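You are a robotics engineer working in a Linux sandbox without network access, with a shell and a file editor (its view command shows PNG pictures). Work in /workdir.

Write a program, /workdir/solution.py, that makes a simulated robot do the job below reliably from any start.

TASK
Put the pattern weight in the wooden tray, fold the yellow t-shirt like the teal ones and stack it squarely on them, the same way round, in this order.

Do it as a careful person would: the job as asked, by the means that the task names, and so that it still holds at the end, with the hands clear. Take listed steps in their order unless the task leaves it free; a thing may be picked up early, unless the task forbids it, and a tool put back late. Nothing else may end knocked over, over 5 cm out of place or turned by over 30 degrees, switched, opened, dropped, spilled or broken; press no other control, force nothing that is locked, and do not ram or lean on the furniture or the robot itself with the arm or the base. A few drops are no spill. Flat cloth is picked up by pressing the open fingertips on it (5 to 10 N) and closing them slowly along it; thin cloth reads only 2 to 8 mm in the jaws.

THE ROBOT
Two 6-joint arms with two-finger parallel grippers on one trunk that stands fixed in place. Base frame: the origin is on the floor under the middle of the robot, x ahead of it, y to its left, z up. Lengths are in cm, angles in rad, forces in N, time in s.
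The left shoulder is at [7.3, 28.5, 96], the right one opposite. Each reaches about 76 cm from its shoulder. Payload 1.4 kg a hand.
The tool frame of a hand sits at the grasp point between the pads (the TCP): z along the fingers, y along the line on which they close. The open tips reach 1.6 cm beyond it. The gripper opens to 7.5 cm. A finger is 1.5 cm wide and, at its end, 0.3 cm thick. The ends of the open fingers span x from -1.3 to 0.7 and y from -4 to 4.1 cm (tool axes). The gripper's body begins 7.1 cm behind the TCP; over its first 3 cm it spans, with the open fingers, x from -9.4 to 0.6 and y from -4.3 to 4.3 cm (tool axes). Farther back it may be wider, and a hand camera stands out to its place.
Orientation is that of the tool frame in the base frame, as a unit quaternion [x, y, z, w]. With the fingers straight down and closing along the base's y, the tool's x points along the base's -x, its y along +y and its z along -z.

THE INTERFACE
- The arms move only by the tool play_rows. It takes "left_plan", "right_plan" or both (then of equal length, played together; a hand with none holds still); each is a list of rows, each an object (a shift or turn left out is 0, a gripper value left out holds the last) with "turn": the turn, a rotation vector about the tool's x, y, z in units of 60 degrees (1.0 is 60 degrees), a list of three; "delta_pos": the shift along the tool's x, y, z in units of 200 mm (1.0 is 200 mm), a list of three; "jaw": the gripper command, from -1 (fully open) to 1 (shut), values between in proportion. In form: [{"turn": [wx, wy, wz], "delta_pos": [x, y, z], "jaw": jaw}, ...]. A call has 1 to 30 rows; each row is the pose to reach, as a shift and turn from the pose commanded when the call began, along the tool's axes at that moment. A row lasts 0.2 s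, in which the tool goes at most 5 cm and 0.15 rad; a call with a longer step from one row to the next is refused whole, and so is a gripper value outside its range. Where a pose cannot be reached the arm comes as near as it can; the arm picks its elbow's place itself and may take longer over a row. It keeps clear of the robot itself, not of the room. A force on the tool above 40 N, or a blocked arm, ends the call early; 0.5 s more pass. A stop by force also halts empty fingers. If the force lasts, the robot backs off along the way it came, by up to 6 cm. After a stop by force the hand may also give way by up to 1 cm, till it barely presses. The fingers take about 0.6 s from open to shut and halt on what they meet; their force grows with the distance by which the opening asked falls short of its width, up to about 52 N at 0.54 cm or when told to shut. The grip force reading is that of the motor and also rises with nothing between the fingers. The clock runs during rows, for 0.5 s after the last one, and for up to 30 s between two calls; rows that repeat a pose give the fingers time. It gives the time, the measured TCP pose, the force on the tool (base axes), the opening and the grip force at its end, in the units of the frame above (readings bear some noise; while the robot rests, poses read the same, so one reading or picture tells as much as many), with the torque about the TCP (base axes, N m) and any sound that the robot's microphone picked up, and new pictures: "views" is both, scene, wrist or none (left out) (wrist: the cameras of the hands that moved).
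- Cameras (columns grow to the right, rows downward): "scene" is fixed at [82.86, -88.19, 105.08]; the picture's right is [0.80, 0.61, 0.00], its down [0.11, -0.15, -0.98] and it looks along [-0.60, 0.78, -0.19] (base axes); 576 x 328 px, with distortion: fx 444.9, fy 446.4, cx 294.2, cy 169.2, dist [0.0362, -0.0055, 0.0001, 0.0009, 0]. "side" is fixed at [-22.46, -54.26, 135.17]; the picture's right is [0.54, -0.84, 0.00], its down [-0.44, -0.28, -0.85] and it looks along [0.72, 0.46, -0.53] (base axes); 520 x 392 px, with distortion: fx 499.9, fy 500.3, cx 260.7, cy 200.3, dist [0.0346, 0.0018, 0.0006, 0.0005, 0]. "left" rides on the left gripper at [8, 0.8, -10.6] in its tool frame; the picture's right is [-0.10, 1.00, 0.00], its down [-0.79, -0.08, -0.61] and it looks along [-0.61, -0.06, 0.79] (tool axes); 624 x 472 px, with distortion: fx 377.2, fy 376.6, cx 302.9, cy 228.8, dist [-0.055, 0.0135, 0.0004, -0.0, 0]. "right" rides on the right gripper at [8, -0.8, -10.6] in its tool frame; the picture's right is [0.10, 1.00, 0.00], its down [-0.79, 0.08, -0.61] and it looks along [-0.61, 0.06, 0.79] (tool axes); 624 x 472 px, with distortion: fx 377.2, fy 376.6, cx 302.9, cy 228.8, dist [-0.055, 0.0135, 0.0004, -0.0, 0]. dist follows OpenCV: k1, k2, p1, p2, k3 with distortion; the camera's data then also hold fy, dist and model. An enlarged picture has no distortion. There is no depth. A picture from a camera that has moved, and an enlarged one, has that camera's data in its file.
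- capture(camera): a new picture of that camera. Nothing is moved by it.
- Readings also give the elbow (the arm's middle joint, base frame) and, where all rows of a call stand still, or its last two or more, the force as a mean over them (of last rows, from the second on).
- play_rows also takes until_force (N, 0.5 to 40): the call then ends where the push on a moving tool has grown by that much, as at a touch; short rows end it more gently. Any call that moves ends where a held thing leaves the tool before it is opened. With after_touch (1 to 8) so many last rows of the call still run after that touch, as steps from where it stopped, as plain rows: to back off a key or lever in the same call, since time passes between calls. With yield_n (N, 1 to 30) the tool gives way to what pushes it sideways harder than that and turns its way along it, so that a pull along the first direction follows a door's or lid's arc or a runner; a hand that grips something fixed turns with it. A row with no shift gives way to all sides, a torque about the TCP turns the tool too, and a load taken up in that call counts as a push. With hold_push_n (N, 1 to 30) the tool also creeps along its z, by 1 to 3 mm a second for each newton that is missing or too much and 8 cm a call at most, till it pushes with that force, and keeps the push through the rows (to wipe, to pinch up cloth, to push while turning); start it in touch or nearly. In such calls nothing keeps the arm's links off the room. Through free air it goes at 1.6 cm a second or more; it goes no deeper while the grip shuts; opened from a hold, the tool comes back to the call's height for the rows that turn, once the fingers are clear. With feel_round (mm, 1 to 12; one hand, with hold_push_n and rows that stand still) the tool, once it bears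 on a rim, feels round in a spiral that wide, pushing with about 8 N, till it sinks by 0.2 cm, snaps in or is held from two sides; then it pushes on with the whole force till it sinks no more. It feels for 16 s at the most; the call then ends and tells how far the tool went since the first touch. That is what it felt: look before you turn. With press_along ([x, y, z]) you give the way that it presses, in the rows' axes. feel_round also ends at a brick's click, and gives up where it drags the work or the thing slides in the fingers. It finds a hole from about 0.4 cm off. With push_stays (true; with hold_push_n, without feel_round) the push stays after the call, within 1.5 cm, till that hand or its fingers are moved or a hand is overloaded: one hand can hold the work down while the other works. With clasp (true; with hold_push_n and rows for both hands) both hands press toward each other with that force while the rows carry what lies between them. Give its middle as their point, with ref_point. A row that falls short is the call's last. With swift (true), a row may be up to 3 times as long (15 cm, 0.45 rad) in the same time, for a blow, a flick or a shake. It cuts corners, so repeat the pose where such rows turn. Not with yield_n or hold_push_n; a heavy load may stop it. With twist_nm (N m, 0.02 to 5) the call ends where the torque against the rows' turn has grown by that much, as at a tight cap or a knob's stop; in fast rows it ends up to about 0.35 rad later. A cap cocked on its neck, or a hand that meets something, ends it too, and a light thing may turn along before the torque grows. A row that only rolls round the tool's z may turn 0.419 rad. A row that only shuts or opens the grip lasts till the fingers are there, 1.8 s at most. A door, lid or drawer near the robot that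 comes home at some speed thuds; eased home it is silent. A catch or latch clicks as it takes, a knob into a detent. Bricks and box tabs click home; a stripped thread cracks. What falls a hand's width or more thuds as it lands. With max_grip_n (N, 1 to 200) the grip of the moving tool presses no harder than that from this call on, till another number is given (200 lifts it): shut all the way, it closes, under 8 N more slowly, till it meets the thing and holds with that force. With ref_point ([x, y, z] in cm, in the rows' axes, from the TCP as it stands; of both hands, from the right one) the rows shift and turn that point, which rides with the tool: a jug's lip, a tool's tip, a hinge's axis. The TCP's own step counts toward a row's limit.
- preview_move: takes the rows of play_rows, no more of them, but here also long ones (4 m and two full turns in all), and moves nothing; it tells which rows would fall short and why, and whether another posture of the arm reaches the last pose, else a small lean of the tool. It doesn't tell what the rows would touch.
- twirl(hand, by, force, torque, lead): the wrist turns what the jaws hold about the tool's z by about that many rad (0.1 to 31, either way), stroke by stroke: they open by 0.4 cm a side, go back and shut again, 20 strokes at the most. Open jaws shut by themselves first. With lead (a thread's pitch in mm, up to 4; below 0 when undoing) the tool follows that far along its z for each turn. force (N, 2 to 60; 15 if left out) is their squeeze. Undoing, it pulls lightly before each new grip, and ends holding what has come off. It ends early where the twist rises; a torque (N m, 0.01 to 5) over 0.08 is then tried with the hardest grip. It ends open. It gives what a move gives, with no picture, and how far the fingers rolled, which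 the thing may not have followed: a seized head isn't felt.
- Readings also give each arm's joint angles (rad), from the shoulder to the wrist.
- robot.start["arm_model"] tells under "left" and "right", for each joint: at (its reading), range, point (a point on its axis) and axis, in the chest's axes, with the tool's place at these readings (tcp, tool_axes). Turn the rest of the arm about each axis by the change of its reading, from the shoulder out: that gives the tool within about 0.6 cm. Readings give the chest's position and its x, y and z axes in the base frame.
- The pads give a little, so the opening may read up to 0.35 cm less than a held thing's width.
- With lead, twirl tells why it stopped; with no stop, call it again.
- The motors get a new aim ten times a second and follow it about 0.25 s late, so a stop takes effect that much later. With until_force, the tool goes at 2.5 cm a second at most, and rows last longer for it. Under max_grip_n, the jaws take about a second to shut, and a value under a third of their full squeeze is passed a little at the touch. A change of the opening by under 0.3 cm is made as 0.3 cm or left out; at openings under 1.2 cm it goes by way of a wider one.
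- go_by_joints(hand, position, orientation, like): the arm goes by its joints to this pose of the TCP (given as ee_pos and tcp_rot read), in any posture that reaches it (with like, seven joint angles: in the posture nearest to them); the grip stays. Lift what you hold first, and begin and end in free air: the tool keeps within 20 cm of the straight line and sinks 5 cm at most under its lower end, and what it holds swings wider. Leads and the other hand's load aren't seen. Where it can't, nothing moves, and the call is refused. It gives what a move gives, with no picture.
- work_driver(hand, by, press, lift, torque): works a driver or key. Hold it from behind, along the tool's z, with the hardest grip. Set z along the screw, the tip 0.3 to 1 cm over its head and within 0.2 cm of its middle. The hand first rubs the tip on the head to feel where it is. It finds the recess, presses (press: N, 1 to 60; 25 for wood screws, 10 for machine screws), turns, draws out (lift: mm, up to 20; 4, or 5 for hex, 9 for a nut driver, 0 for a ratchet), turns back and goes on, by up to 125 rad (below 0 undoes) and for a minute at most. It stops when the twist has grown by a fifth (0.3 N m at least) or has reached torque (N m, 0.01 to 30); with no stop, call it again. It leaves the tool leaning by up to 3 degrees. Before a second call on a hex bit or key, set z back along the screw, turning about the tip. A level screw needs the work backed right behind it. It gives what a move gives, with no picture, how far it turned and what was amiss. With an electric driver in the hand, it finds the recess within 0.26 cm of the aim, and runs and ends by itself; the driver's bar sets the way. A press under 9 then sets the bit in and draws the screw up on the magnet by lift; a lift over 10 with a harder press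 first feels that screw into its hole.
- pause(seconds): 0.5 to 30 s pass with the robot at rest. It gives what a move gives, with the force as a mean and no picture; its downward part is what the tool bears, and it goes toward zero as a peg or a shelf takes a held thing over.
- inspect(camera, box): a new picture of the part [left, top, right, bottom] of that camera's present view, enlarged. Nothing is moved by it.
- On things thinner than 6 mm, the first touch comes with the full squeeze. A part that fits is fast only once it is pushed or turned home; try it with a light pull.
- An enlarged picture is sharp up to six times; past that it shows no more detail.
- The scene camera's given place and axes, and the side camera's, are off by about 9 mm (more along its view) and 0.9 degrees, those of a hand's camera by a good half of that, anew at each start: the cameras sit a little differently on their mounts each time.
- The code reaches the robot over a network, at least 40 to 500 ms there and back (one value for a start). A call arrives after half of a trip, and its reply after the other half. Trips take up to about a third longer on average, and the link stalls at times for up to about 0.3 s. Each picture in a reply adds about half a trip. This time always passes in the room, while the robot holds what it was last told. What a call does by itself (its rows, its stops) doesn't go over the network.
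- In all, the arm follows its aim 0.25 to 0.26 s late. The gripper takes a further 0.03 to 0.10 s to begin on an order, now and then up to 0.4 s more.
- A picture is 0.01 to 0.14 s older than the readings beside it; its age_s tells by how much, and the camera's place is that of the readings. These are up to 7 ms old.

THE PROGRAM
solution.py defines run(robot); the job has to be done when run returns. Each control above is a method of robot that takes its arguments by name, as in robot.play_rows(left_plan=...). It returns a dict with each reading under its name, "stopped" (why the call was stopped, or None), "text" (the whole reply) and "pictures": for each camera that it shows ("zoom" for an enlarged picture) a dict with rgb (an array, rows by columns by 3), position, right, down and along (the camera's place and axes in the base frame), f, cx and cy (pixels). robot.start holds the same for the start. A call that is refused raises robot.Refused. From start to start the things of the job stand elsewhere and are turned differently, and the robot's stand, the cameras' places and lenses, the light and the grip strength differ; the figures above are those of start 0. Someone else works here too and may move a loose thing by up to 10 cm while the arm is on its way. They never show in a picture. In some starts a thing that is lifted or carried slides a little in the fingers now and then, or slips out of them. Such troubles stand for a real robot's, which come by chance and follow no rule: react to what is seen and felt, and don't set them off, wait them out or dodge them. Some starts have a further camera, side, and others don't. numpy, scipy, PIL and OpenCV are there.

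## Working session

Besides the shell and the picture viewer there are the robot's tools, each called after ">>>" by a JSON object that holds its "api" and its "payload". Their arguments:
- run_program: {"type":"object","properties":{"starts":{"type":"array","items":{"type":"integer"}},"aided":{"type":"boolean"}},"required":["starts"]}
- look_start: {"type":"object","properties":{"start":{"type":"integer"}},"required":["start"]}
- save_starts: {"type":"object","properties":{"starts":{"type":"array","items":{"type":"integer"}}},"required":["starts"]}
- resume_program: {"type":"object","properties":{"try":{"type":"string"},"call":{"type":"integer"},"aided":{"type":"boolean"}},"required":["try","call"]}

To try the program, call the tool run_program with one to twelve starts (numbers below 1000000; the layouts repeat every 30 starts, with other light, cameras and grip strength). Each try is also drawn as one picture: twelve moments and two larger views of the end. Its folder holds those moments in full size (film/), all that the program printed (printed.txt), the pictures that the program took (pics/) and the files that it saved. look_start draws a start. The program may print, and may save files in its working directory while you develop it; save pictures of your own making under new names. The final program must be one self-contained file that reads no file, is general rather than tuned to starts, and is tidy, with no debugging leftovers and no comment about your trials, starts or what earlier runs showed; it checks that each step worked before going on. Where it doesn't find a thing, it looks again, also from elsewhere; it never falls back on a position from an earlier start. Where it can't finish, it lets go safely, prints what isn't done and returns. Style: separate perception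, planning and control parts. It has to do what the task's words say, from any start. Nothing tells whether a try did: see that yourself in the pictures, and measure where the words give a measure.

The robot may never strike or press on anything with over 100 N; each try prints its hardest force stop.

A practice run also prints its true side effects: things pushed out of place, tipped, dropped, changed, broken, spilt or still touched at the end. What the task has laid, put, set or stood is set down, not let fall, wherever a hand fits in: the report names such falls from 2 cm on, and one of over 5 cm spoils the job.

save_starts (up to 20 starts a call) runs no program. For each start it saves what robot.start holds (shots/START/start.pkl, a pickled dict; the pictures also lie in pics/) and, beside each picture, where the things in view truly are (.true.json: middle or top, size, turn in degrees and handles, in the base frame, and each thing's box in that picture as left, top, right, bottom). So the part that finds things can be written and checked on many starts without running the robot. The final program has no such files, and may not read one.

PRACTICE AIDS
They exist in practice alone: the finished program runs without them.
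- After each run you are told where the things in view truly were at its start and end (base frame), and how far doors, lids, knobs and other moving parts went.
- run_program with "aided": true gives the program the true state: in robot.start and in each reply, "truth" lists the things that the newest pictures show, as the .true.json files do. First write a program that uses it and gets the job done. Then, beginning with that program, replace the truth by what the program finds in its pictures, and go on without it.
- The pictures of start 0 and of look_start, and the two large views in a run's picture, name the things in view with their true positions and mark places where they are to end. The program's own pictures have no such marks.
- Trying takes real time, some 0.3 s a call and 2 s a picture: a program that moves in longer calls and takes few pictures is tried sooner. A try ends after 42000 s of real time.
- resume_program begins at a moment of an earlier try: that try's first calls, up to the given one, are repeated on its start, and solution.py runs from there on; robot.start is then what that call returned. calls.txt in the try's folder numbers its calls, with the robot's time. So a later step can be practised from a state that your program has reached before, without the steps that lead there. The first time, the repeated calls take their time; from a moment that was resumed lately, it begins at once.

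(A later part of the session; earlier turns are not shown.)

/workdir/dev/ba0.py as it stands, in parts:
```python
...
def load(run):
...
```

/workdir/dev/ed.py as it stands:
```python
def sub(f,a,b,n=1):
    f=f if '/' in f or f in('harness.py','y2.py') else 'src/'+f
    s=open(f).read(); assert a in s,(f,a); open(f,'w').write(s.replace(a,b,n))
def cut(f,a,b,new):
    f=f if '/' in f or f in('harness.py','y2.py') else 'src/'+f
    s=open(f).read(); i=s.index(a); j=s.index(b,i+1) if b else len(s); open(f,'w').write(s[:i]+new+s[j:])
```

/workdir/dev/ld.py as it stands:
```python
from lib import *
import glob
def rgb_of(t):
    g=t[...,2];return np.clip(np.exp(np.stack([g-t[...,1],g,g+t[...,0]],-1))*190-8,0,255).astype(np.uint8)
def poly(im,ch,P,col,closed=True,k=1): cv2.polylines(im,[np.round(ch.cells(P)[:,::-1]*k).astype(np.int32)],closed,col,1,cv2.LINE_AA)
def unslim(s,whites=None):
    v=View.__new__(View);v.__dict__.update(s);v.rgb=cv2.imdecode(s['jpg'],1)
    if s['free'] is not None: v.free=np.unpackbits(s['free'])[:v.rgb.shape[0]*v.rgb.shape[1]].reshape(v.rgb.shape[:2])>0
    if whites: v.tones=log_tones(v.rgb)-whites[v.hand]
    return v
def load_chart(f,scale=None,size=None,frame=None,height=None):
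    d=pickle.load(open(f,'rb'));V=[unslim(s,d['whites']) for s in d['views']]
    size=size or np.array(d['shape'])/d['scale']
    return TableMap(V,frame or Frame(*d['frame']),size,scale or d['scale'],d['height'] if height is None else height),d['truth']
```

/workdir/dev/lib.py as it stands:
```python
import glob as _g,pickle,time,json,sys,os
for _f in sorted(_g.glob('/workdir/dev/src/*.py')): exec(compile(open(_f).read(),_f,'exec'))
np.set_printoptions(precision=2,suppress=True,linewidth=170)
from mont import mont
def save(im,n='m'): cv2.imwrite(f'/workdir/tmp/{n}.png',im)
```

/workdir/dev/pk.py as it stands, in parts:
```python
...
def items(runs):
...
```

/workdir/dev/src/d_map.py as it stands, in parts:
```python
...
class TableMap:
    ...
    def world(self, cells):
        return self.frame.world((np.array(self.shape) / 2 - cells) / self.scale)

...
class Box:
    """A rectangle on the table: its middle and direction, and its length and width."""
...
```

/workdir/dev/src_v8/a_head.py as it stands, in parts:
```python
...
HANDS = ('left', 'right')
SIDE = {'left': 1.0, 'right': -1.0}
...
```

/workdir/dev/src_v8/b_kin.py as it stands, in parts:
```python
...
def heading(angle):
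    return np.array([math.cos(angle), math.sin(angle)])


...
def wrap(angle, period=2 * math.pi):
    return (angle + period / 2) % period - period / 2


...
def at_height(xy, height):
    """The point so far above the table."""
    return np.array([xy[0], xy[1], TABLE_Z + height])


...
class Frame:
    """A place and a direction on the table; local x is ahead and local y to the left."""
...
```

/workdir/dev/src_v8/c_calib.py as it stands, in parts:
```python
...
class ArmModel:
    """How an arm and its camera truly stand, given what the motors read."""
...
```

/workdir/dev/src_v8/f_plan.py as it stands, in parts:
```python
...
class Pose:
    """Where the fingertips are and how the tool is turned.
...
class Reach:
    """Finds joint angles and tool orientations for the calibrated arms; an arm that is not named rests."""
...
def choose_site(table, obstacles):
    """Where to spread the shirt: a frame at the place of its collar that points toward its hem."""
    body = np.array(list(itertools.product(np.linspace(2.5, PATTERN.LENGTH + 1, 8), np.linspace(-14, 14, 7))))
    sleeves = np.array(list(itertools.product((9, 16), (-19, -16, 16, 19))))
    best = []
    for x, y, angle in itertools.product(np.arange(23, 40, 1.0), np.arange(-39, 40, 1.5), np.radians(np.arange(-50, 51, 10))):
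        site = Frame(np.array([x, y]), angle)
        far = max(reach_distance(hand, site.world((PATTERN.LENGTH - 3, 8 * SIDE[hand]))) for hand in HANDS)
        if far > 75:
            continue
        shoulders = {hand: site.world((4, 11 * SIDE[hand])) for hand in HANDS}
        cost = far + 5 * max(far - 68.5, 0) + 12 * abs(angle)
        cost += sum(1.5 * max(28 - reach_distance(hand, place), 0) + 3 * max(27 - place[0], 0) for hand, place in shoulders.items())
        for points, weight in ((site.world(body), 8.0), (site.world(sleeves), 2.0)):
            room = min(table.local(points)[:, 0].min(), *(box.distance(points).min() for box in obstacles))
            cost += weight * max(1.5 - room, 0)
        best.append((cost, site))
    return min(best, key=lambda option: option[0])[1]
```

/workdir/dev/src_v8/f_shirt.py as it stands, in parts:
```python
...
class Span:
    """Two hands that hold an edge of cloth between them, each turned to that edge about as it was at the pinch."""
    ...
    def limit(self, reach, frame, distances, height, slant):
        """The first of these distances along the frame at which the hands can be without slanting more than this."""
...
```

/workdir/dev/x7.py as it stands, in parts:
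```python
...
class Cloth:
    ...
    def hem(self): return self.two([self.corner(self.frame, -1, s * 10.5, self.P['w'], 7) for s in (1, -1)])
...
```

```bash
cd /workdir/dev; python3 - <<'E'
from ed import *
sub('f_plan.py','''    """Where to spread the shirt: a frame at the place of its collar that points toward its hem."""''','''    """Where to spread the shirt: how awkward it is there, and a frame at the place of its collar that points toward its hem."""''')
sub('f_plan.py','''    return min(best, key=lambda option: option[0])[1]''','''    return min(best, key=lambda option: option[0])''')
E
cat > t38.py <<'E'
from ld import *
def lay(k):
    T={}
    for f in glob.glob(f'../shots/{k}/pics/*true.json'):
        for t in json.load(open(f))['things']:
            if 'centre' in t: T[t['name']]=t
    tr=T['wooden tray'];a=math.radians({4:45,23:45,17:-45}.get(k,0))
    tray=Box(Frame(np.array(tr['centre'][:2]),math.radians(tr['yaw'])),np.array(tr['size'][:2]))
    p=[t for n,t in T.items() if 'teal' in n]
    if not p: return None
    p=p[0];pile=Box(Frame(np.array(p['centre'][:2]),math.radians(p['yaw']+90)),np.array([18.6,17.5]))
    table=Frame(heading(a)*(tray.frame.origin@heading(a)-22),a)
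    return table,tray,pile,np.array(T['yellow t-shirt']['centre'][:2])
if __name__=='__main__':
  for k in range(30):
    L=lay(k)
    if not L: continue
    table,tray,pile,y=L
    c1,s1=choose_site(table,[tray,pile]);c2,s2=choose_site(table,[tray])
    print(k,'tray',tray.frame.origin,'pile',pile.frame.origin,round(math.degrees(wrap(pile.frame.angle))),'| %.0f'%c1,s1.origin,round(math.degrees(s1.angle)),'| %.0f'%c2,s2.origin,round(math.degrees(s2.angle)))
E
python3 t38.py
```

```text
0 tray [50.  12.5] pile [ 55.9 -61.5] -29 | 68 [ 30.  -16.5] 10 | 68 [ 30.  -16.5] 10
2 tray [45.  17.5] pile [ 41.9 -47.9] 17 | 63 [ 27. -12.] 10 | 63 [ 27. -12.] 10
3 tray [45.  17.5] pile [ 42.9 -50.9] 31 | 63 [ 27. -12.] 10 | 63 [ 27. -12.] 10
5 tray [55.  22.5] pile [ 53.7 -52.1] 26 | 67 [32.  -4.5] 0 | 67 [32.  -4.5] 0
6 tray [50.  32.5] pile [ 51.4 -36.5] -39 | 61 [27.  0.] 0 | 61 [27.  0.] 0
7 tray [35.  27.5] pile [ 37.2 -48.8] 34 | 57 [23.  0.] 0 | 57 [23.  0.] 0
8 tray [45.  12.5] pile [ 56.4 -56.7] -9 | 65 [ 27. -21.] 20 | 65 [ 27. -21.] 20
9 tray [35.  17.5] pile [ 40.8 -58.7] 23 | 63 [ 27. -12.] 10 | 63 [ 27. -12.] 10
10 tray [35.  27.5] pile [ 38.1 -43.8] 14 | 57 [23.  0.] 0 | 57 [23.  0.] 0
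11 tray [50.  22.5] pile [ 50.2 -43.4] -4 | 62 [27.  -4.5] 0 | 62 [27.  -4.5] 0
12 tray [45.  17.5] pile [ 51.2 -43.7] 34 | 63 [ 27. -12.] 10 | 63 [ 27. -12.] 10
13 tray [55.  17.5] pile [ 54.2 -43. ] 22 | 71 [32. -9.] 0 | 71 [32. -9.] 0
14 tray [50.  22.5] pile [ 49.1 -44.3] 27 | 62 [27.  -4.5] 0 | 62 [27.  -4.5] 0
15 tray [45.  22.5] pile [ 46.2 -52.5] 28 | 62 [26.  -4.5] 0 | 62 [26.  -4.5] 0
17 tray [65.4  1.8] pile [ 27.6 -53.7] -9 | 67 [ 31. -33.] 40 | 67 [ 31. -33.] 40
19 tray [40.  22.5] pile [ 50.  -49.5] 2 | 62 [26.  -4.5] 0 | 62 [26.  -4.5] 0
20 tray [35.  17.5] pile [ 42.5 -55.1] -13 | 63 [ 27. -12.] 10 | 63 [ 27. -12.] 10
21 tray [45.  27.5] pile [ 47.7 -47.8] -7 | 57 [23.  0.] 0 | 57 [23.  0.] 0
22 tray [45.  17.5] pile [ 48.7 -56. ] 36 | 63 [ 27. -12.] 10 | 63 [ 27. -12.] 10
24 tray [40.  22.5] pile [ 46.2 -50.2] 20 | 62 [26.  -4.5] 0 | 62 [26.  -4.5] 0
26 tray [50.  22.5] pile [ 54.7 -51.6] 10 | 62 [27.  -4.5] 0 | 62 [27.  -4.5] 0
27 tray [55.  37.5] pile [ 57.2 -31.6] -28 | 65 [32.  0.] 0 | 65 [32.  0.] 0
28 tray [50.  12.5] pile [ 48.2 -56.7] 9 | 68 [ 30.  -16.5] 10 | 68 [ 30.  -16.5] 10
29 tray [50.  17.5] pile [ 44.1 -54.6] 10 | 66 [28. -9.] 0 | 66 [28. -9.] 0
```

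```bash
cd /workdir/dev; cat > t39.py <<'E'
from ld import *
reach=Reach({h:ArmModel(h) for h in HANDS})
for tb,tr,p in (((15.9,15.6),(15.3,47.4),(67.6,1.9,78)),((16.6,16.3),(16.4,47.5),(71.4,1.2,48))):
    table=Frame(np.array(tb),math.radians(44));tray=Box(Frame(np.array(tr),math.radians(45)),np.array([19.,12]));pile=Box(Frame(np.array(p[:2]),math.radians(p[2])),np.array([18.6,17.8]))
    c1,s1=choose_site(table,[tray,pile]);c2,s2=choose_site(table,[tray])
    print('| %.0f'%c1,s1.origin,round(math.degrees(s1.angle)),'| %.0f'%c2,s2.origin,round(math.degrees(s2.angle)))
    for s in (s1,s2,Frame(np.array([28.,23]),math.radians(-20)),Frame(np.array([26.,21]),math.radians(-10)),Frame(np.array([31.,-33]),math.radians(40)),Frame(np.array([27.,-21]),math.radians(20))):
      for w in (22,25):
        sp=Span({h:Pose(at_height(s.world((20,SIDE[h]*w/2)),0),s.angle) for h in HANDS})
        def lim(*a):
            try: return sp.limit(reach,s,*a)
            except Blocked: return None
        print(s.origin,round(math.degrees(s.angle)),w,'drag',lim(np.arange(4.3,15,0.5),0,0.45),lim(np.arange(50,20,-1.),38.2,1.45),'push',lim(np.arange(37.3,20,-0.5),0,0.72),lim(np.arange(21-s.origin[0],15,1.0),41.3,1.0))
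E
python3 t39.py; python3 dg.py 039 2>/dev/null | grep -A14 -E "start(34|53|64)" | cut -c1-260 | head -60
```

```text
| 73 [29. 39.] -30 | 66 [29. 27.] -30
[29. 39.] -30 22 drag 4.3 47.0 push 37.3 0.0
[29. 39.] -30 25 drag 4.3 46.0 push 37.3 -2.0
[29. 27.] -30 22 drag 4.3 46.0 push 37.3 -8.0
[29. 27.] -30 25 drag 4.3 45.0 push 37.3 -8.0
[28. 23.] -20 22 drag 4.3 45.0 push 37.3 -7.0
[28. 23.] -20 25 drag 4.3 46.0 push 37.3 -7.0
[26. 21.] -10 22 drag 4.3 44.0 push 37.3 -5.0
[26. 21.] -10 25 drag 4.3 45.0 push 37.3 -5.0
[ 31. -33.] 40 22 drag 4.3 46.0 push 37.3 -4.0
[ 31. -33.] 40 25 drag 4.3 45.0 push 37.3 -8.0
[ 27. -21.] 20 22 drag 4.3 46.0 push 37.3 -6.0
[ 27. -21.] 20 25 drag 4.3 46.0 push 37.3 -6.0
| 67 [31. 33.] -40 | 67 [29.  28.5] -30
[31. 33.] -40 22 drag 4.3 46.0 push 37.3 -4.0
[31. 33.] -40 25 drag 4.3 45.0 push 37.3 -8.0
[29.  28.5] -30 22 drag 4.3 46.0 push 37.3 -7.0
[29.  28.5] -30 25 drag 4.3 45.0 push 37.3 -8.0
[28. 23.] -20 22 drag 4.3 45.0 push 37.3 -7.0
[28. 23.] -20 25 drag 4.3 46.0 push 37.3 -7.0
[26. 21.] -10 22 drag 4.3 44.0 push 37.3 -5.0
[26. 21.] -10 25 drag 4.3 45.0 push 37.3 -5.0
[ 31. -33.] 40 22 drag 4.3 46.0 push 37.3 -4.0
[ 31. -33.] 40 25 drag 4.3 45.0 push 37.3 -8.0
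[ 27. -21.] 20 22 drag 4.3 46.0 push 37.3 -6.0
[ 27. -21.] 20 25 drag 4.3 46.0 push 37.3 -6.0
```

```bash
cd /workdir/dev; cat dg.py; for k in 34 53 64; do echo == $k; grep -E "^(LIE|PINCH|BLOCKED|TURN|MARK)|hand_over" ../runs/039_start$k/log.txt | sed -e 's/array//g' -e 's/(the readings.*one//' | cut -c1-150 | grep -v "hand_over/release" | head -52; done
```

```text
# compact story per start
import sys,glob,re
run=sys.argv[1]
for d in ([f'../runs/{run}_start{k}' for k in sys.argv[2:]] or sorted(glob.glob(f'../runs/{run}_start*'),key=lambda s:int(s.split('start')[1]))):
    s='';n=0;ch=0;p=0;turns=0
    for l in open(d+'/log.txt'):
        w=l.split(' ')[0];v=re.findall(r'-?\d+\.?\d*',l)
        if w=='CHART': ch=int(l[8:10])
        if w=='LIE': n+=1;continue
        if w=='PLAN': p+=1;continue
        if w in('MARK','BLOCKED','FLAWS','PACKET','END','Traceback'):
            if n: s+=f' L{n}';n=0
            if p: s+=f' P{p}';p=0
        if w=='MARK': s+=f' F@{ch}';turns=0
        if w=='TURN':
            turns+=1
            if turns>2: s+=' T%s(%d,%s)'%(v[0],float(v[1]),v[2])
        if w=='SWEEP': s+=' s%d'%float(v[0])
        if w=='FLAWS': s+=' <%d: %sx%s q%s j%s n%s y%s>'%(ch,v[0],v[1],v[4],v[5],v[6][3:],v[8])
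        if w=='STACK': s+=' S%s'%v[0]
        if w=='BLOCKED': s+=' !%s/%s@%d'%(re.search(r'left the tool|left a hand|out of reach|force|not caught|meet|room|pushed|$',l)[0].replace(' ','_'),prev,ch)
        if w=='Traceback': s+=' EXC'
        if w.isdigit():
            c=l.split(' ')[4].split('/')
        if w=='PINCH' or w=='PLAN': pass
        prev={'PINCH':locals().get('prev'),'LOOK':'spr','TURN':'turn','SWEEP':'sweep','PROFILE':'roll','PACKET':'draw','PILE':'push'}.get(w,locals().get('prev'))
    print(d.split('start')[1]+':',s)
== 34
PINCH {'l': (([41.8, 30.7]), ([1, 0, 0]))}
PINCH {'l': (([42. , 38.8]), ([12,  0,  0])), 'r': (([45.6, 21.8]), ([25, 41, -1]))}
PINCH {'l': (([50.3, 31.6]), ([-15,  34,   0])), 'r': (([30.4, 20. ]), ([81, 34,  0]))}
BLOCKED there is no room to lay the cloth push_out/limit/binit
PINCH {'r': (([30.3, 20. ]), ([-10,  10,  -6])), 'l': (([36.5, 49.4]), ([-12,   0,   0]))}
PINCH {'r': (([55.9,  8.9]), ([55, 34,  0])), 'l': (([31.7,  4.5]), ([-62,  34,   0]))}
BLOCKED stopped in row 2 (left hand): the force on the tool passed its limit at 42 N  pinch/follow/binit
PINCH {'l': (([55.5, 14.5]), ([-17,   8,   0]))}
PINCH {'r': (([49.2, 18.8]), ([39, 38,  0])), 'l': (([39.2, 32.8]), ([36,  0,  0]))}
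PINCH {'r': (([53.7,  6.4]), ([57, 26,  0])), 'l': (([37.2,  5.4]), ([-54,  32,   0]))}
PINCH {'r': (([27.5, 19. ]), ([-19,  -2,  -3])), 'l': (([34.6, 45.1]), ([-15,  17,   0]))}
PINCH {'r': (([55.8,  8.3]), ([55, 34,  0])), 'l': (([33. ,  4.3]), ([-61,  34,   0]))}
PINCH {'l': (([41. , 47.9]), ([-26,  17,   0])), 'r': (([26.8, 19.3]), ([136,  17,   0]))}
PINCH {'l': (([45.7, 29.4]), ([-1,  0,  0]))}
PINCH {'l': (([47. , 37.3]), ([-7, 17,  0])), 'r': (([45. , 21.6]), ([13, 44, -2]))}
PINCH {'l': (([46.8, 40.3]), ([-27,  17,   0])), 'r': (([35.9, 19.1]), ([-1, 30, -1]))}
BLOCKED there is no room to lay the cloth push_out/limit/binit
PINCH {'l': (([41.5, 53.6]), ([-7,  0,  0])), 'r': (([37.2, 18.3]), ([ 3, 25, -2]))}
PINCH {'l': (([54.5, 41.3]), ([-22,  17,   0])), 'r': (([45.2, 18.4]), ([ 0, 43, -2]))}
BLOCKED there is no room to lay the cloth push_out/limit/binit
PINCH {'l': (([55.4, 39.3]), ([-7, 17,  0])), 'r': (([21.7, 22.1]), ([105,  35,  -2]))}
PINCH {'l': (([51.1, 33.6]), ([-13,  34,   0])), 'r': (([22.5, 19.4]), ([93, 35, -1]))}
BLOCKED the cloth has left a hand lay/carry/binit
PINCH {'l': (([43.2, 43.3]), ([17,  0,  0])), 'r': (([54.3,  6.1]), ([19, 27,  0]))}
PINCH {'l': (([55.6, 32.1]), ([-15,  34,   0])), 'r': (([31.3, 19.7]), ([80, 34,  0]))}
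BLOCKED there is no room to lay the cloth push_out/limit/binit
PINCH {'r': (([23.5, 19.8]), ([88, 34,  0])), 'l': (([56.1, 32. ]), ([-15,  34,   0]))}
PINCH {'r': (([31.4,  7.7]), ([73, 34,  0])), 'l': (([55.4,  6.5]), ([-43,  34,   0]))}
PINCH {'l': (([49.1, 40. ]), ([-25,  17,   0])), 'r': (([38.5, 17.4]), ([-4, 29, -1]))}
BLOCKED there is no room to lay the cloth push_out/limit/binit
PINCH {'r': (([39.8, 18. ]), ([ 2, 30, -1])), 'l': (([39.8, 48.8]), ([0, 0, 0]))}
PINCH {'r': (([31.3,  7.8]), ([73, 34,  0])), 'l': (([54.5,  2. ]), ([-47,  34,   0]))}
PINCH {'l': (([45.7, 29.4]), ([-1,  0,  0]))}
PINCH {'r': (([43.7, 20.3]), ([ 6, 42, -2])), 'l': (([44.4, 36.6]), ([-3, 17,  0]))}
PINCH {'r': (([53.4,  7.1]), ([58, 27,  0])), 'l': (([37.8,  5. ]), ([-53,  36,   0]))}
PINCH {'l': (([43.5, 29.4]), ([-1,  0,  0]))}
== 53
PINCH {'l': (([47.2, 31.1]), ([31, 15,  1])), 'r': (([26.6, 31.6]), ([88, 43,  0]))}
BLOCKED stopped in row 4 (left hand): the arm was blocked (arm near the other arm); the commanded pose is now the measured one rest/travel/binit
PINCH {'l': (([54.5, 27.4]), ([-17,   0,   0])), 'r': (([47.9,  6.1]), ([-14,  17,  -1]))}
LIE False [60.4  8.1] 140 92 1.0 cr 0.042 nk 0.010 [([28.9, 20.8]), ([26.3, 18.1])]
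PINCH {'l': (([41.6, 37.4]), ([-40,  17,   0])), 'r': (([27.8, 20.8]), ([134,  22,   1]))}
PINCH {'l': (([63.9, 16.5]), ([-43,  26,  -1])), 'r': (([46.5,  1.1]), ([-31,   0,   0]))}
LIE True [59.6  7.8] 138 94 1.0 cr 0.013 nk 0.012 [([28.5, 21.9]), ([23. , 17.2])]
MARK flat 101
TURN 1 [28.5 21.9]
PINCH {'l': (([24.3, 11.3]), ([-42,  -5,   0]))}
TURN -1 [23.  17.2]
PINCH {'l': (([53.4, 35.4]), ([-42,   0,   0]))}
TURN -1 [ 4.7 14.4]
PINCH {'l': (([64.5, 21.3]), ([-37,  25,  -1]))}
BLOCKED the cloth has left a hand turn_in/carry/binit
PINCH {'r': (([53. ,  2.2]), ([28, 19,  0])), 'l': (([35.6, 35.6]), ([28,  0,  0]))}
PINCH {'l': (([52. , 11.3]), ([-22,   3,   0]))}
PINCH {'r': (([52.2, 13.7]), ([25, 35, -1])), 'l': (([47.5, 26.6]), ([20,  0,  0]))}
PINCH {'r': (([37.9,  7. ]), ([63, 35,  0])), 'l': (([56.2,  4.4]), ([-31,  23,   1]))}
BLOCKED stopped in row 4 (left hand): the arm was blocked (arm near the other arm); the commanded pose is now the measured one rest/travel/binit
PINCH {'l': (([55.7, 21.5]), ([-43,  17,   0])), 'r': (([40.1,  5. ]), ([-23,  17,   0]))}
LIE False [65.5 32.3] 210 63 0.81 cr 0.072 nk 0.007 [([26.6, 22.1]), ([28.8, 21.8])]
PINCH {'l': (([30.8, 24.2]), ([30,  0,  0])), 'r': (([41.5,  5.9]), ([30,  4,  0]))}
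PINCH {'l': (([66.7, 18.8]), ([-45,  35,  -1])), 'r': (([50.5, -0.2]), ([-35,  11,  -1]))}
BLOCKED stopped in row 5 (right hand): the force on the tool passed its limit at 62 N  pinch/follow/binit
PINCH {'l': (([40.3, 37.7]), ([-41,  34,   0])), 'r': (([27. , 22.5]), ([136,  35,   0]))}
BLOCKED stopped in row 5 (left hand): the arm was blocked (arm near the other arm); the commanded pose is now the measured one rest/travel/binit
PINCH {'l': (([61.5, 17.7]), ([-51,  21,   0])), 'r': (([42.3,  2.3]), ([110,  17,   0]))}
LIE False [62.5  7. ] 143 41 0.93 cr 0.210 nk 0.008 [([28.6, 12.5]), ([25.9, 16.9])]
PINCH {'l': (([45.4, 37.1]), ([-25,   0,   0])), 'r': (([30.6, 23.9]), ([109,  30,   0]))}
BLOCKED stopped in row 5 (left hand): the arm was blocked (arm near the other arm); the commanded pose is now the measured one rest/travel/binit
PINCH {'l': (([65.4, 22.9]), ([-20,  26,   0])), 'r': (([55.5,  4. ]), ([-20,  36,  -2]))}
LIE False [59.5  7.1] 134 57 0.98 cr 0.031 nk 0.013 [([28.8, 18.1]), ([25.6, 16.3])]
PINCH {'l': (([44.8, 38.4]), ([-48,  17,   0])), 'r': (([28.9, 24. ]), ([131,  43,   0]))}
BLOCKED stopped in row 4 (left hand): the arm was blocked (arm near the other arm); the commanded pose is now the measured one rest/travel/binit
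PINCH {'l': (([63.4, 16.9]), ([-43,  25,  -1])), 'r': (([46. ,  1.3]), ([-31,   0,   0]))}
BLOCKED a pose is out of reach glide/follow/binit
PINCH {'l': (([45.8, 20.6]), ([-13,   0,   0]))}
PINCH {'l': (([55.6, 21.7]), ([-27,  34,   0])), 'r': (([38.4, 16.4]), ([72, 34,  0]))}
BLOCKED stopped in row 4 (left hand): the arm was blocked (arm near the other arm); the commanded pose is now the measured one rest/travel/binit
PINCH {'l': (([26.9, 23.6]), ([-66,  41,   0])), 'r': (([48.9, 18.1]), ([65, 37,  0]))}
BLOCKED stopped in row 8 (left hand): the force on the tool passed its limit at 45 N  pinch/follow/binit
PINCH {'r': (([49.7, 19.5]), ([38, 40,  0])), 'l': (([36.9, 38.2]), ([34,  0,  0]))}
PINCH {'r': (([36.2,  7.4]), ([68, 34,  0])), 'l': (([57.4,  4.8]), ([-43,  34,   0]))}
BLOCKED stopped in row 4 (left hand): the arm was blocked (arm near the other arm); the commanded pose is now the measured one rest/travel/binit
PINCH {'l': (([61.4, 26.1]), ([-41,  17,  -1])), 'r': (([43.7,  7. ]), ([-25,   7,  -1]))}
LIE False [36.1 33.9] 300 78 0.99 cr 0.058 nk 0.001 [([28.9, 21.5]), ([22.7, 17.5])]
PINCH {'r': (([43.2,  0.4]), ([56, 34,  0])), 'l': (([61.9, 10.3]), ([-37,  34,   0]))}
PINCH {'r': (([38.1,  7.1]), ([67, 36,  0])), 'l': (([55.3,  5.6]), ([-44,  15,   0]))}
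BLOCKED stopped in row 4 (left hand): the arm was blocked (arm near the other arm); the commanded pose is now the measured one rest/travel/binit
PINCH {'l': (([58.9, 16. ]), ([-55,  34,   0])), 'r': (([46.3,  7.2]), ([111,  34,   0]))}
LIE False [59.6  4.4] 139 35 0.76 cr 0.248 nk 0.024 [([28.9, 11.6]), ([26.4, 15.4])]
== 64
PINCH {'l': (([41.6, 30.6]), ([1, 0, 0]))}
PINCH {'r': (([42.8, 20. ]), ([29, 32,  0])), 'l': (([34.9, 36.6]), ([25,  0,  0]))}
PINCH {'r': (([55. ,  7.5]), ([48, 29, -1])), 'l': (([38.5,  4.5]), ([-55,  37,   0]))}
PINCH {'l': (([35.6, 45.4]), ([-17,   0,   0])), 'r': (([29.4, 25. ]), ([-31,   0, -14]))}
PINCH {'l': (([56.6, 40.6]), ([-34,  17,   0])), 'r': (([41.8, 18.6]), ([-6, 43, -2]))}
BLOCKED there is no room to lay the cloth push_out/limit/binit
PINCH {'r': (([36. , 16.7]), ([126,  34,   0])), 'l': (([52.1, 30. ]), ([-51,  34,   0]))}
PINCH {'r': (([37.7,  7. ]), ([32, 21, -3])), 'l': (([53.4,  5.7]), ([-84,  45,   1]))}
BLOCKED there is no room to lay the cloth drag_in/limit/binit
PINCH {'l': (([39.5, 15.9]), ([-23,   0,   0]))}
PINCH {'r': (([41.8, 24.3]), ([71, 38,  0])), 'l': (([52.8, 31.1]), ([-16,  17,   0]))}
PINCH {'r': (([54.4,  7.3]), ([60, 30, -1])), 'l': (([39.2,  4.3]), ([-52,  37,  -1]))}
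PINCH {'l': (([43.4, 40. ]), ([23,  0,  0])), 'r': (([52.9, 17.3]), ([30, 42, -1]))}
LIE False [73.3 33.8] 200 34 0.73 cr 0.267 nk 0.009 [([28.6, 20.8]), ([28.2, 15.3])]
PINCH {'r': (([38.3, 18.8]), ([89, 26,  0])), 'l': (([70. , 31.8]), ([-30,  39,  -3]))}
PINCH {'r': (([29.5,  8.4]), ([76, 34,  0])), 'l': (([54.7,  4.4]), ([-45,  34,   0]))}
PINCH {'r': (([25.5, 26.4]), ([130,  39,   2])), 'l': (([48.2, 50.3]), ([-43,  17,   0]))}
PINCH {'r': (([55.1,  6.2]), ([54, 34,  0])), 'l': (([31.6,  1.5]), ([-65,  34,   0]))}
PINCH {'l': (([52.1, 21.4]), ([35, 22, -2])), 'r': (([32.5, 19.5]), ([87, 35,  2]))}
BLOCKED there is no room to lay the cloth push_out/limit/binit
PINCH {'l': (([50.1, 45.3]), ([-29,   0,   0])), 'r': (([34.2, 16.5]), ([-8, 14, -1]))}
PINCH {'l': (([34.2, 43.4]), ([-32,   0,   0])), 'r': (([20.5, 21.7]), ([148,  33,  -1]))}
BLOCKED a pose is out of reach pinch/follow/binit
PINCH {'l': (([46.3, 47.4]), ([ 8, -4,  0])), 'r': (([49.2, 27.4]), ([-59, -19, -39]))}
BLOCKED a hand has not caught the cloth pinch/pinch/binit
PINCH {'l': (([34.2, 43.8]), ([-30,  17,   0])), 'r': (([21.4, 21.6]), ([143,  29,   0]))}
BLOCKED a pose is out of reach pinch/follow/binit
PINCH {'l': (([34. , 43.6]), ([-32,  17,   0])), 'r': (([20.9, 22.2]), ([146,  32,   0]))}
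BLOCKED a pose is out of reach pinch/follow/binit
PINCH {'l': (([38.8, 56. ]), ([8, 0, 0])), 'r': (([44.3, 16.5]), ([15, 29, -1]))}
PINCH {'l': (([57.3, 36.8]), ([-29,  17,   0])), 'r': (([45.2, 15.4]), ([-11,  41,  -1]))}
BLOCKED there is no room to lay the cloth push_out/limit/binit
PINCH {'l': (([39.6, 54.6]), ([10,  0,  0])), 'r': (([46.4, 15.1]), ([16, 29, -1]))}
```

```bash
cd /workdir/dev; grep -B4 -A3 -m1 "BLOCKED.*arm near" ../runs/039_start53/log.txt | sed -e 's/array//g' -e 's/(the readings.*one//'| cut -c1-230; echo; grep -B4 -A1 "BLOCKED.*limit at" ../runs/039_start{53,34}/log.txt -h| sed -e 's/array//g' -e 's/(the readings.*one//'| cut -c1-250; sed -n 75,181p src/b_kin.py
```

```text
44 t108 +4.3 R240 carry/glide/follow |l [38.8 39.4  0.4] e[ 0.  -0.9  0.4] F[ 3 -1  3] w0.23 |r [26.3 25.1  1.8] e[1.1 1.  1.8] F[-1 -1  4] w0.40 g5 
45 t110 +1.8 R260 lay/release/jaws |l [38.6 38.8  0.7] e[-0.2 -1.5  0.7] F[-1 -1  3] w4.03 |r [26.1 25.4  1.5] e[0.9 1.3 1.5] F[1 2 2] w3.99 g5 
46 t111 +1.2 R270 shift/glide/follow |l [39.9 40.6 10.4] e[1.1 0.3 0.4] F[3 1 1] w4.03 |r [25.5 24.6 10.5] e[0.3 0.5 0.5] F[1 0 0] w3.99 g3 
47 t112 +1.3 R274 photograph/rest/travel |l [36.  37.5 13.4] e[ 10.3   7.8 -11.6] F[ 1  1 -4] w7.49 stopped in row 4 (left hand): the arm was blocked (arm near the other arm); the commanded pose is now the measured one
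BLOCKED stopped in row 4 (left hand): the arm was blocked (arm near the other arm); the commanded pose is now the measured one rest/travel/binit
48 t114 +1.2 R275 photograph/let_go/jaws |l [36.3 37.7 13.2] e[ 0.4  0.3 -0.2] F[ 0  0 -1] w7.49 |r [25.5 24.3 10.4] e[0.3 0.3 0.4] F[-1  0  0] w7.49 g3 
49 t117 +3.2 R276 let_go/rest/travel |l [26.3 30.6 25. ] e[0.6 0.9 0. ] F[2 1 2] w7.49 |r [ 22.5 -38.8  24.7] e[-0.4  0.4 -0.4] F[1 0 2] w7.49 g41 
50 t118 +0.8 R277 let_go/rest/anchor |l [25.2 29.9 24.5] e[-0.4  0.1 -0.5] F[-3  2 -4] w7.49 |r [ 22.5 -38.9  24.8] e[-0.4  0.4 -0.3] F[3 0 2] w7.49 g42 

LOOK (0.88, 2.7) -660 area 1056
PINCH {'l': (([66.7, 18.8]), ([-45,  35,  -1])), 'r': (([50.5, -0.2]), ([-35,  11,  -1]))}
212 t539 +4.0 R2214 pinch/go/travel |l [66.3 18.8 10.2] e[-0.4 -0.   0.2] F[-10   1   0] w3.99 |r [50.8 -0.   8. ] e[ 0.3  0.1 -2. ] F[-7 -5 -1] w3.99 g11 
213 t540 +1.5 R2219 pinch/pinch/follow |l [66.7 18.8  1.7] e[-0.   0.   2.7] F[ 3  0 -2] w3.99 |r [51.   0.1  0.5] e[0.4 0.2 1.5] F[ 1  0 -1] w3.99 g10 stopped in row 5 (right hand): the force on the tool passed its limit at 62 N 
BLOCKED stopped in row 5 (right hand): the force on the tool passed its limit at 62 N  pinch/follow/binit
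214 t542 +1.6 R2233 put_down/let_go/jaws |l [66.7 18.9  1.6] e[ 0.   0.2 -0. ] F[0 1 0] w7.49 |r [50.8  0.   0.5] e[-0.2 -0.2 -0.2] F[1 1 0] w7.49 g10 
--
LOOK (0.36, 5.8) -84 area 429
PINCH {'l': (([26.9, 23.6]), ([-66,  41,   0])), 'r': (([48.9, 18.1]), ([65, 37,  0]))}
345 t849 +4.3 R3470 pinch/go/travel |l [26.9 23.7 10.1] e[0.  0.1 0.1] F[2 2 0] w3.99 |r [49.1 18.   9.7] e[ 0.2 -0.1 -0.3] F[-7 -7  0] w3.96 g15 
346 t851 +2.1 R3483 pinch/pinch/follow |l [27.6 22.9  0.5] e[ 0.7 -0.7  1.5] F[-1  0  3] w3.99 |r [49.7 19.1  0.8] e[0.8 0.9 1.8] F[4 5 2] w3.96 g14 stopped in row 8 (left hand): the force on the tool passed its limit at 45 N 
BLOCKED stopped in row 8 (left hand): the force on the tool passed its limit at 45 N  pinch/follow/binit
347 t852 +1.2 R3494 put_down/let_go/jaws |l [27.9 22.9  0.6] e[0.3 0.1 0.1] F[ 1  1 -1] w7.49 |r [49.7 19.1  0.9] e[ 0.1 -0.2 -0.2] F[-4 -4  1] w7.46 g14 
--
PINCH {'r': (([55.9,  8.9]), ([55, 34,  0])), 'l': (([31.7,  4.5]), ([-62,  34,   0]))}
106 t262 +2.9 R689 pinch/go/travel |l [31.8  4.8  9.8] e[ 0.   0.4 -0.2] F[1 1 3] w3.96 |r [56.1  9.3 11.2] e[0.1 0.4 1.2] F[1 1 1] w4.00 g6 
107 t264 +2.3 R710 pinch/pinch/follow |l [31.8  4.6  0.2] e[0.1 0.1 1.2] F[-4  9 22] w3.95 |r [56.3  9.5  1.3] e[0.4 0.7 2.3] F[0 0 4] w4.00 g7 
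108 t265 +1.0 R729 pinch/pinch/follow |l [31.9  4.2  0.3] e[ 0.2 -0.3  1.3] F[-1  0  4] w0.24 |r [56.7  9.7  1.5] e[0.7 0.9 2.5] F[1 0 1] w0.64 g7 stopped in row 2 (left hand): the force on the tool passed its limit at 42 N 
BLOCKED stopped in row 2 (left hand): the force on the tool passed its limit at 42 N  pinch/follow/binit
109 t267 +1.5 R756 put_down/let_go/jaws |l [31.9  4.2  0.3] e[0.1 0.1 0. ] F[-1  0  0] w7.49 |r [56.5  9.9  1.5] e[-0.2  0.4  0.2] F[1 0 2] w7.48 g7 

def at_height(xy, height):
    """The point so far above the table."""
    return np.array([xy[0], xy[1], TABLE_Z + height])


@dataclass
class Frame:
    """A place and a direction on the table; local x is ahead and local y to the left."""
    origin: np.ndarray
    angle: float

    def world(self, local):
        return self.origin + np.asarray(local, float) @ rot_z(self.angle)[:2, :2].T

    def local(self, world):
        return (np.asarray(world, float) - self.origin) @ rot_z(self.angle)[:2, :2]


def arm_points(hand, q):
    """Tool place and axes, and the shoulder, elbow, forearm end and wrist, at joint angles q."""
    base = rot_z(q[0])
    shoulder = SHOULDER[hand] + 2.0 * base[:, 0]
    elbow = shoulder + UPPER_ARM * (base @ rot_y(q[1]))[:, 2]
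    forearm_end = elbow + base @ rot_y(q[1] + q[2] - math.pi / 2) @ (FOREARM[0], 0, FOREARM[1])
    pitched = base @ rot_y(q[1] + q[2] + q[3] - math.pi / 2)
    wrist = forearm_end + WRIST * pitched[:, 0]
    axes = pitched @ rot_z(q[4]) @ rot_x(q[5]) @ TOOL_AT_ZERO
    return wrist + axes @ WRIST_TO_TCP, axes, np.array([shoulder, elbow, forearm_end, wrist])


def forward(hand, q):
    return arm_points(hand, q)[:2]


def inverse(hand, place, axes):
    """Joint angles for a tool pose; where it is too far away, the elbow's lies beyond its limit."""
    wrist = place - axes @ WRIST_TO_TCP - SHOULDER[hand]
    azimuth = bearing(wrist)
    hand_turn = rot_z(-azimuth) @ axes @ TOOL_AT_ZERO.T
    pitch = math.atan2(-hand_turn[2, 0], hand_turn[0, 0])
    out = math.hypot(wrist[0], wrist[1]) - 2.0 - WRIST * math.cos(pitch)
    up = wrist[2] + WRIST * math.sin(pitch)
    forearm = math.hypot(*FOREARM)
    cosine = (out * out + up * up - UPPER_ARM ** 2 - forearm ** 2) / (2 * UPPER_ARM * forearm)
    bend = math.acos(min(max(cosine, -1.0), math.cos(LEAST_BEND)))
    lift = math.atan2(out, up) - math.atan2(forearm * math.sin(bend), UPPER_ARM + forearm * math.cos(bend))
    elbow = bend + bearing(FOREARM)
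    return np.array([azimuth, lift, elbow - 3 * max(cosine - math.cos(LEAST_BEND), 0), pitch - lift - elbow + math.pi / 2,
                     math.asin(min(1.0, max(-1.0, hand_turn[1, 0]))),
                     math.atan2(-hand_turn[1, 2], hand_turn[1, 1])])


def joint_margins(q):
    return np.minimum(q - JOINT_LOW, JOINT_HIGH - q)


def read_joints(reply, hand):
    j, side = reply[hand + '_joint angles'], SIDE[hand]
    return np.array([-side * j[0], j[1], j[3], j[4], side * (j[5] - math.pi / 2), -side * j[6]])


def as_read(hand, q):
    side = SIDE[hand]
    return [float(angle) for angle in (-side * q[0], q[1], 0, q[2], q[3], side * q[4] + math.pi / 2, -side * q[5])]


LINK_SHARES = np.array([np.interp([0, 0.25, 0.5, 0.75, 1, 1.2, 1.4, 1.6, 1.8, 2, 3], range(4), joint) for joint in np.eye(4)]).T
TOOL_BALLS = np.array([[0, 0, -0.5], [-1.5, 0, -4], [-4.4, 0, -9], [-4.4, 2, -8], [-4.4, -2, -8], [2, 0, -12], [8, 0, -11]])
BALL_RADII = np.array([5.0] * 10 + [4.5] + [1.8, 3.5, 5.0, 3.5, 3.5, 2.5, 3.0])
KEPT_FREE = np.concatenate([[7.0] * 9, [8.3, 7.4], BALL_RADII[11:]])


def arm_balls(hand, q):
    """Centres of balls that cover the arm, its gripper and its camera."""
    place, axes, joints = arm_points(hand, q)
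    return np.concatenate([LINK_SHARES @ joints, place + TOOL_BALLS @ axes.T])


def ball_gaps(left, right):
    """Distances between two arms' balls beyond what the robot itself keeps free."""
    return np.linalg.norm(left[:, None] - right, axis=2) - KEPT_FREE[:, None] - KEPT_FREE


def arm_gap(joints):
    return float(ball_gaps(*(arm_balls(hand, joints[hand]) for hand in HANDS)).min())


def body_gap(balls):
    """The free distance between an arm, from its forearm's end on, and the robot's mounting plate and pedestals."""
    centres, radii = balls[9:], BALL_RADII[9:]
    plate = np.max([centres[:, 0] - PLATE_FRONT, np.abs(centres[:, 1]) - PLATE_END, centres[:, 2] - PLATE_TOP], axis=0) - radii
    plate[-1] = max(plate[-1], min(centres[-1, 2] - 87.0, max(centres[-1, 0] - 15.0, abs(centres[-1, 1]) - 41.0)))
    beside = np.hypot(centres[:, 0] - SHOULDER['left'][0], np.abs(centres[:, 1]) - SHOULDER['left'][1])
    pedestals = np.maximum(beside - 6.5, centres[:, 2] - 103.0) - radii
    return float(min(plate.min(), pedestals.min()))


def lowest_point(balls, first=0):
    """The height above the table of the lowest ball from this one on."""
    return float((balls[first:, 2] - BALL_RADII[first:]).min()) - TABLE_Z


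def box_gap(balls, box, height):
    """The free distance between a gripper's body or camera and something that stands on the table."""
    beside, above = box.distance(balls[13:, :2]), balls[13:, 2] - TABLE_Z - height
    return float((np.hypot(np.maximum(beside, 0), np.maximum(above, 0)) - BALL_RADII[13:]).min())
```

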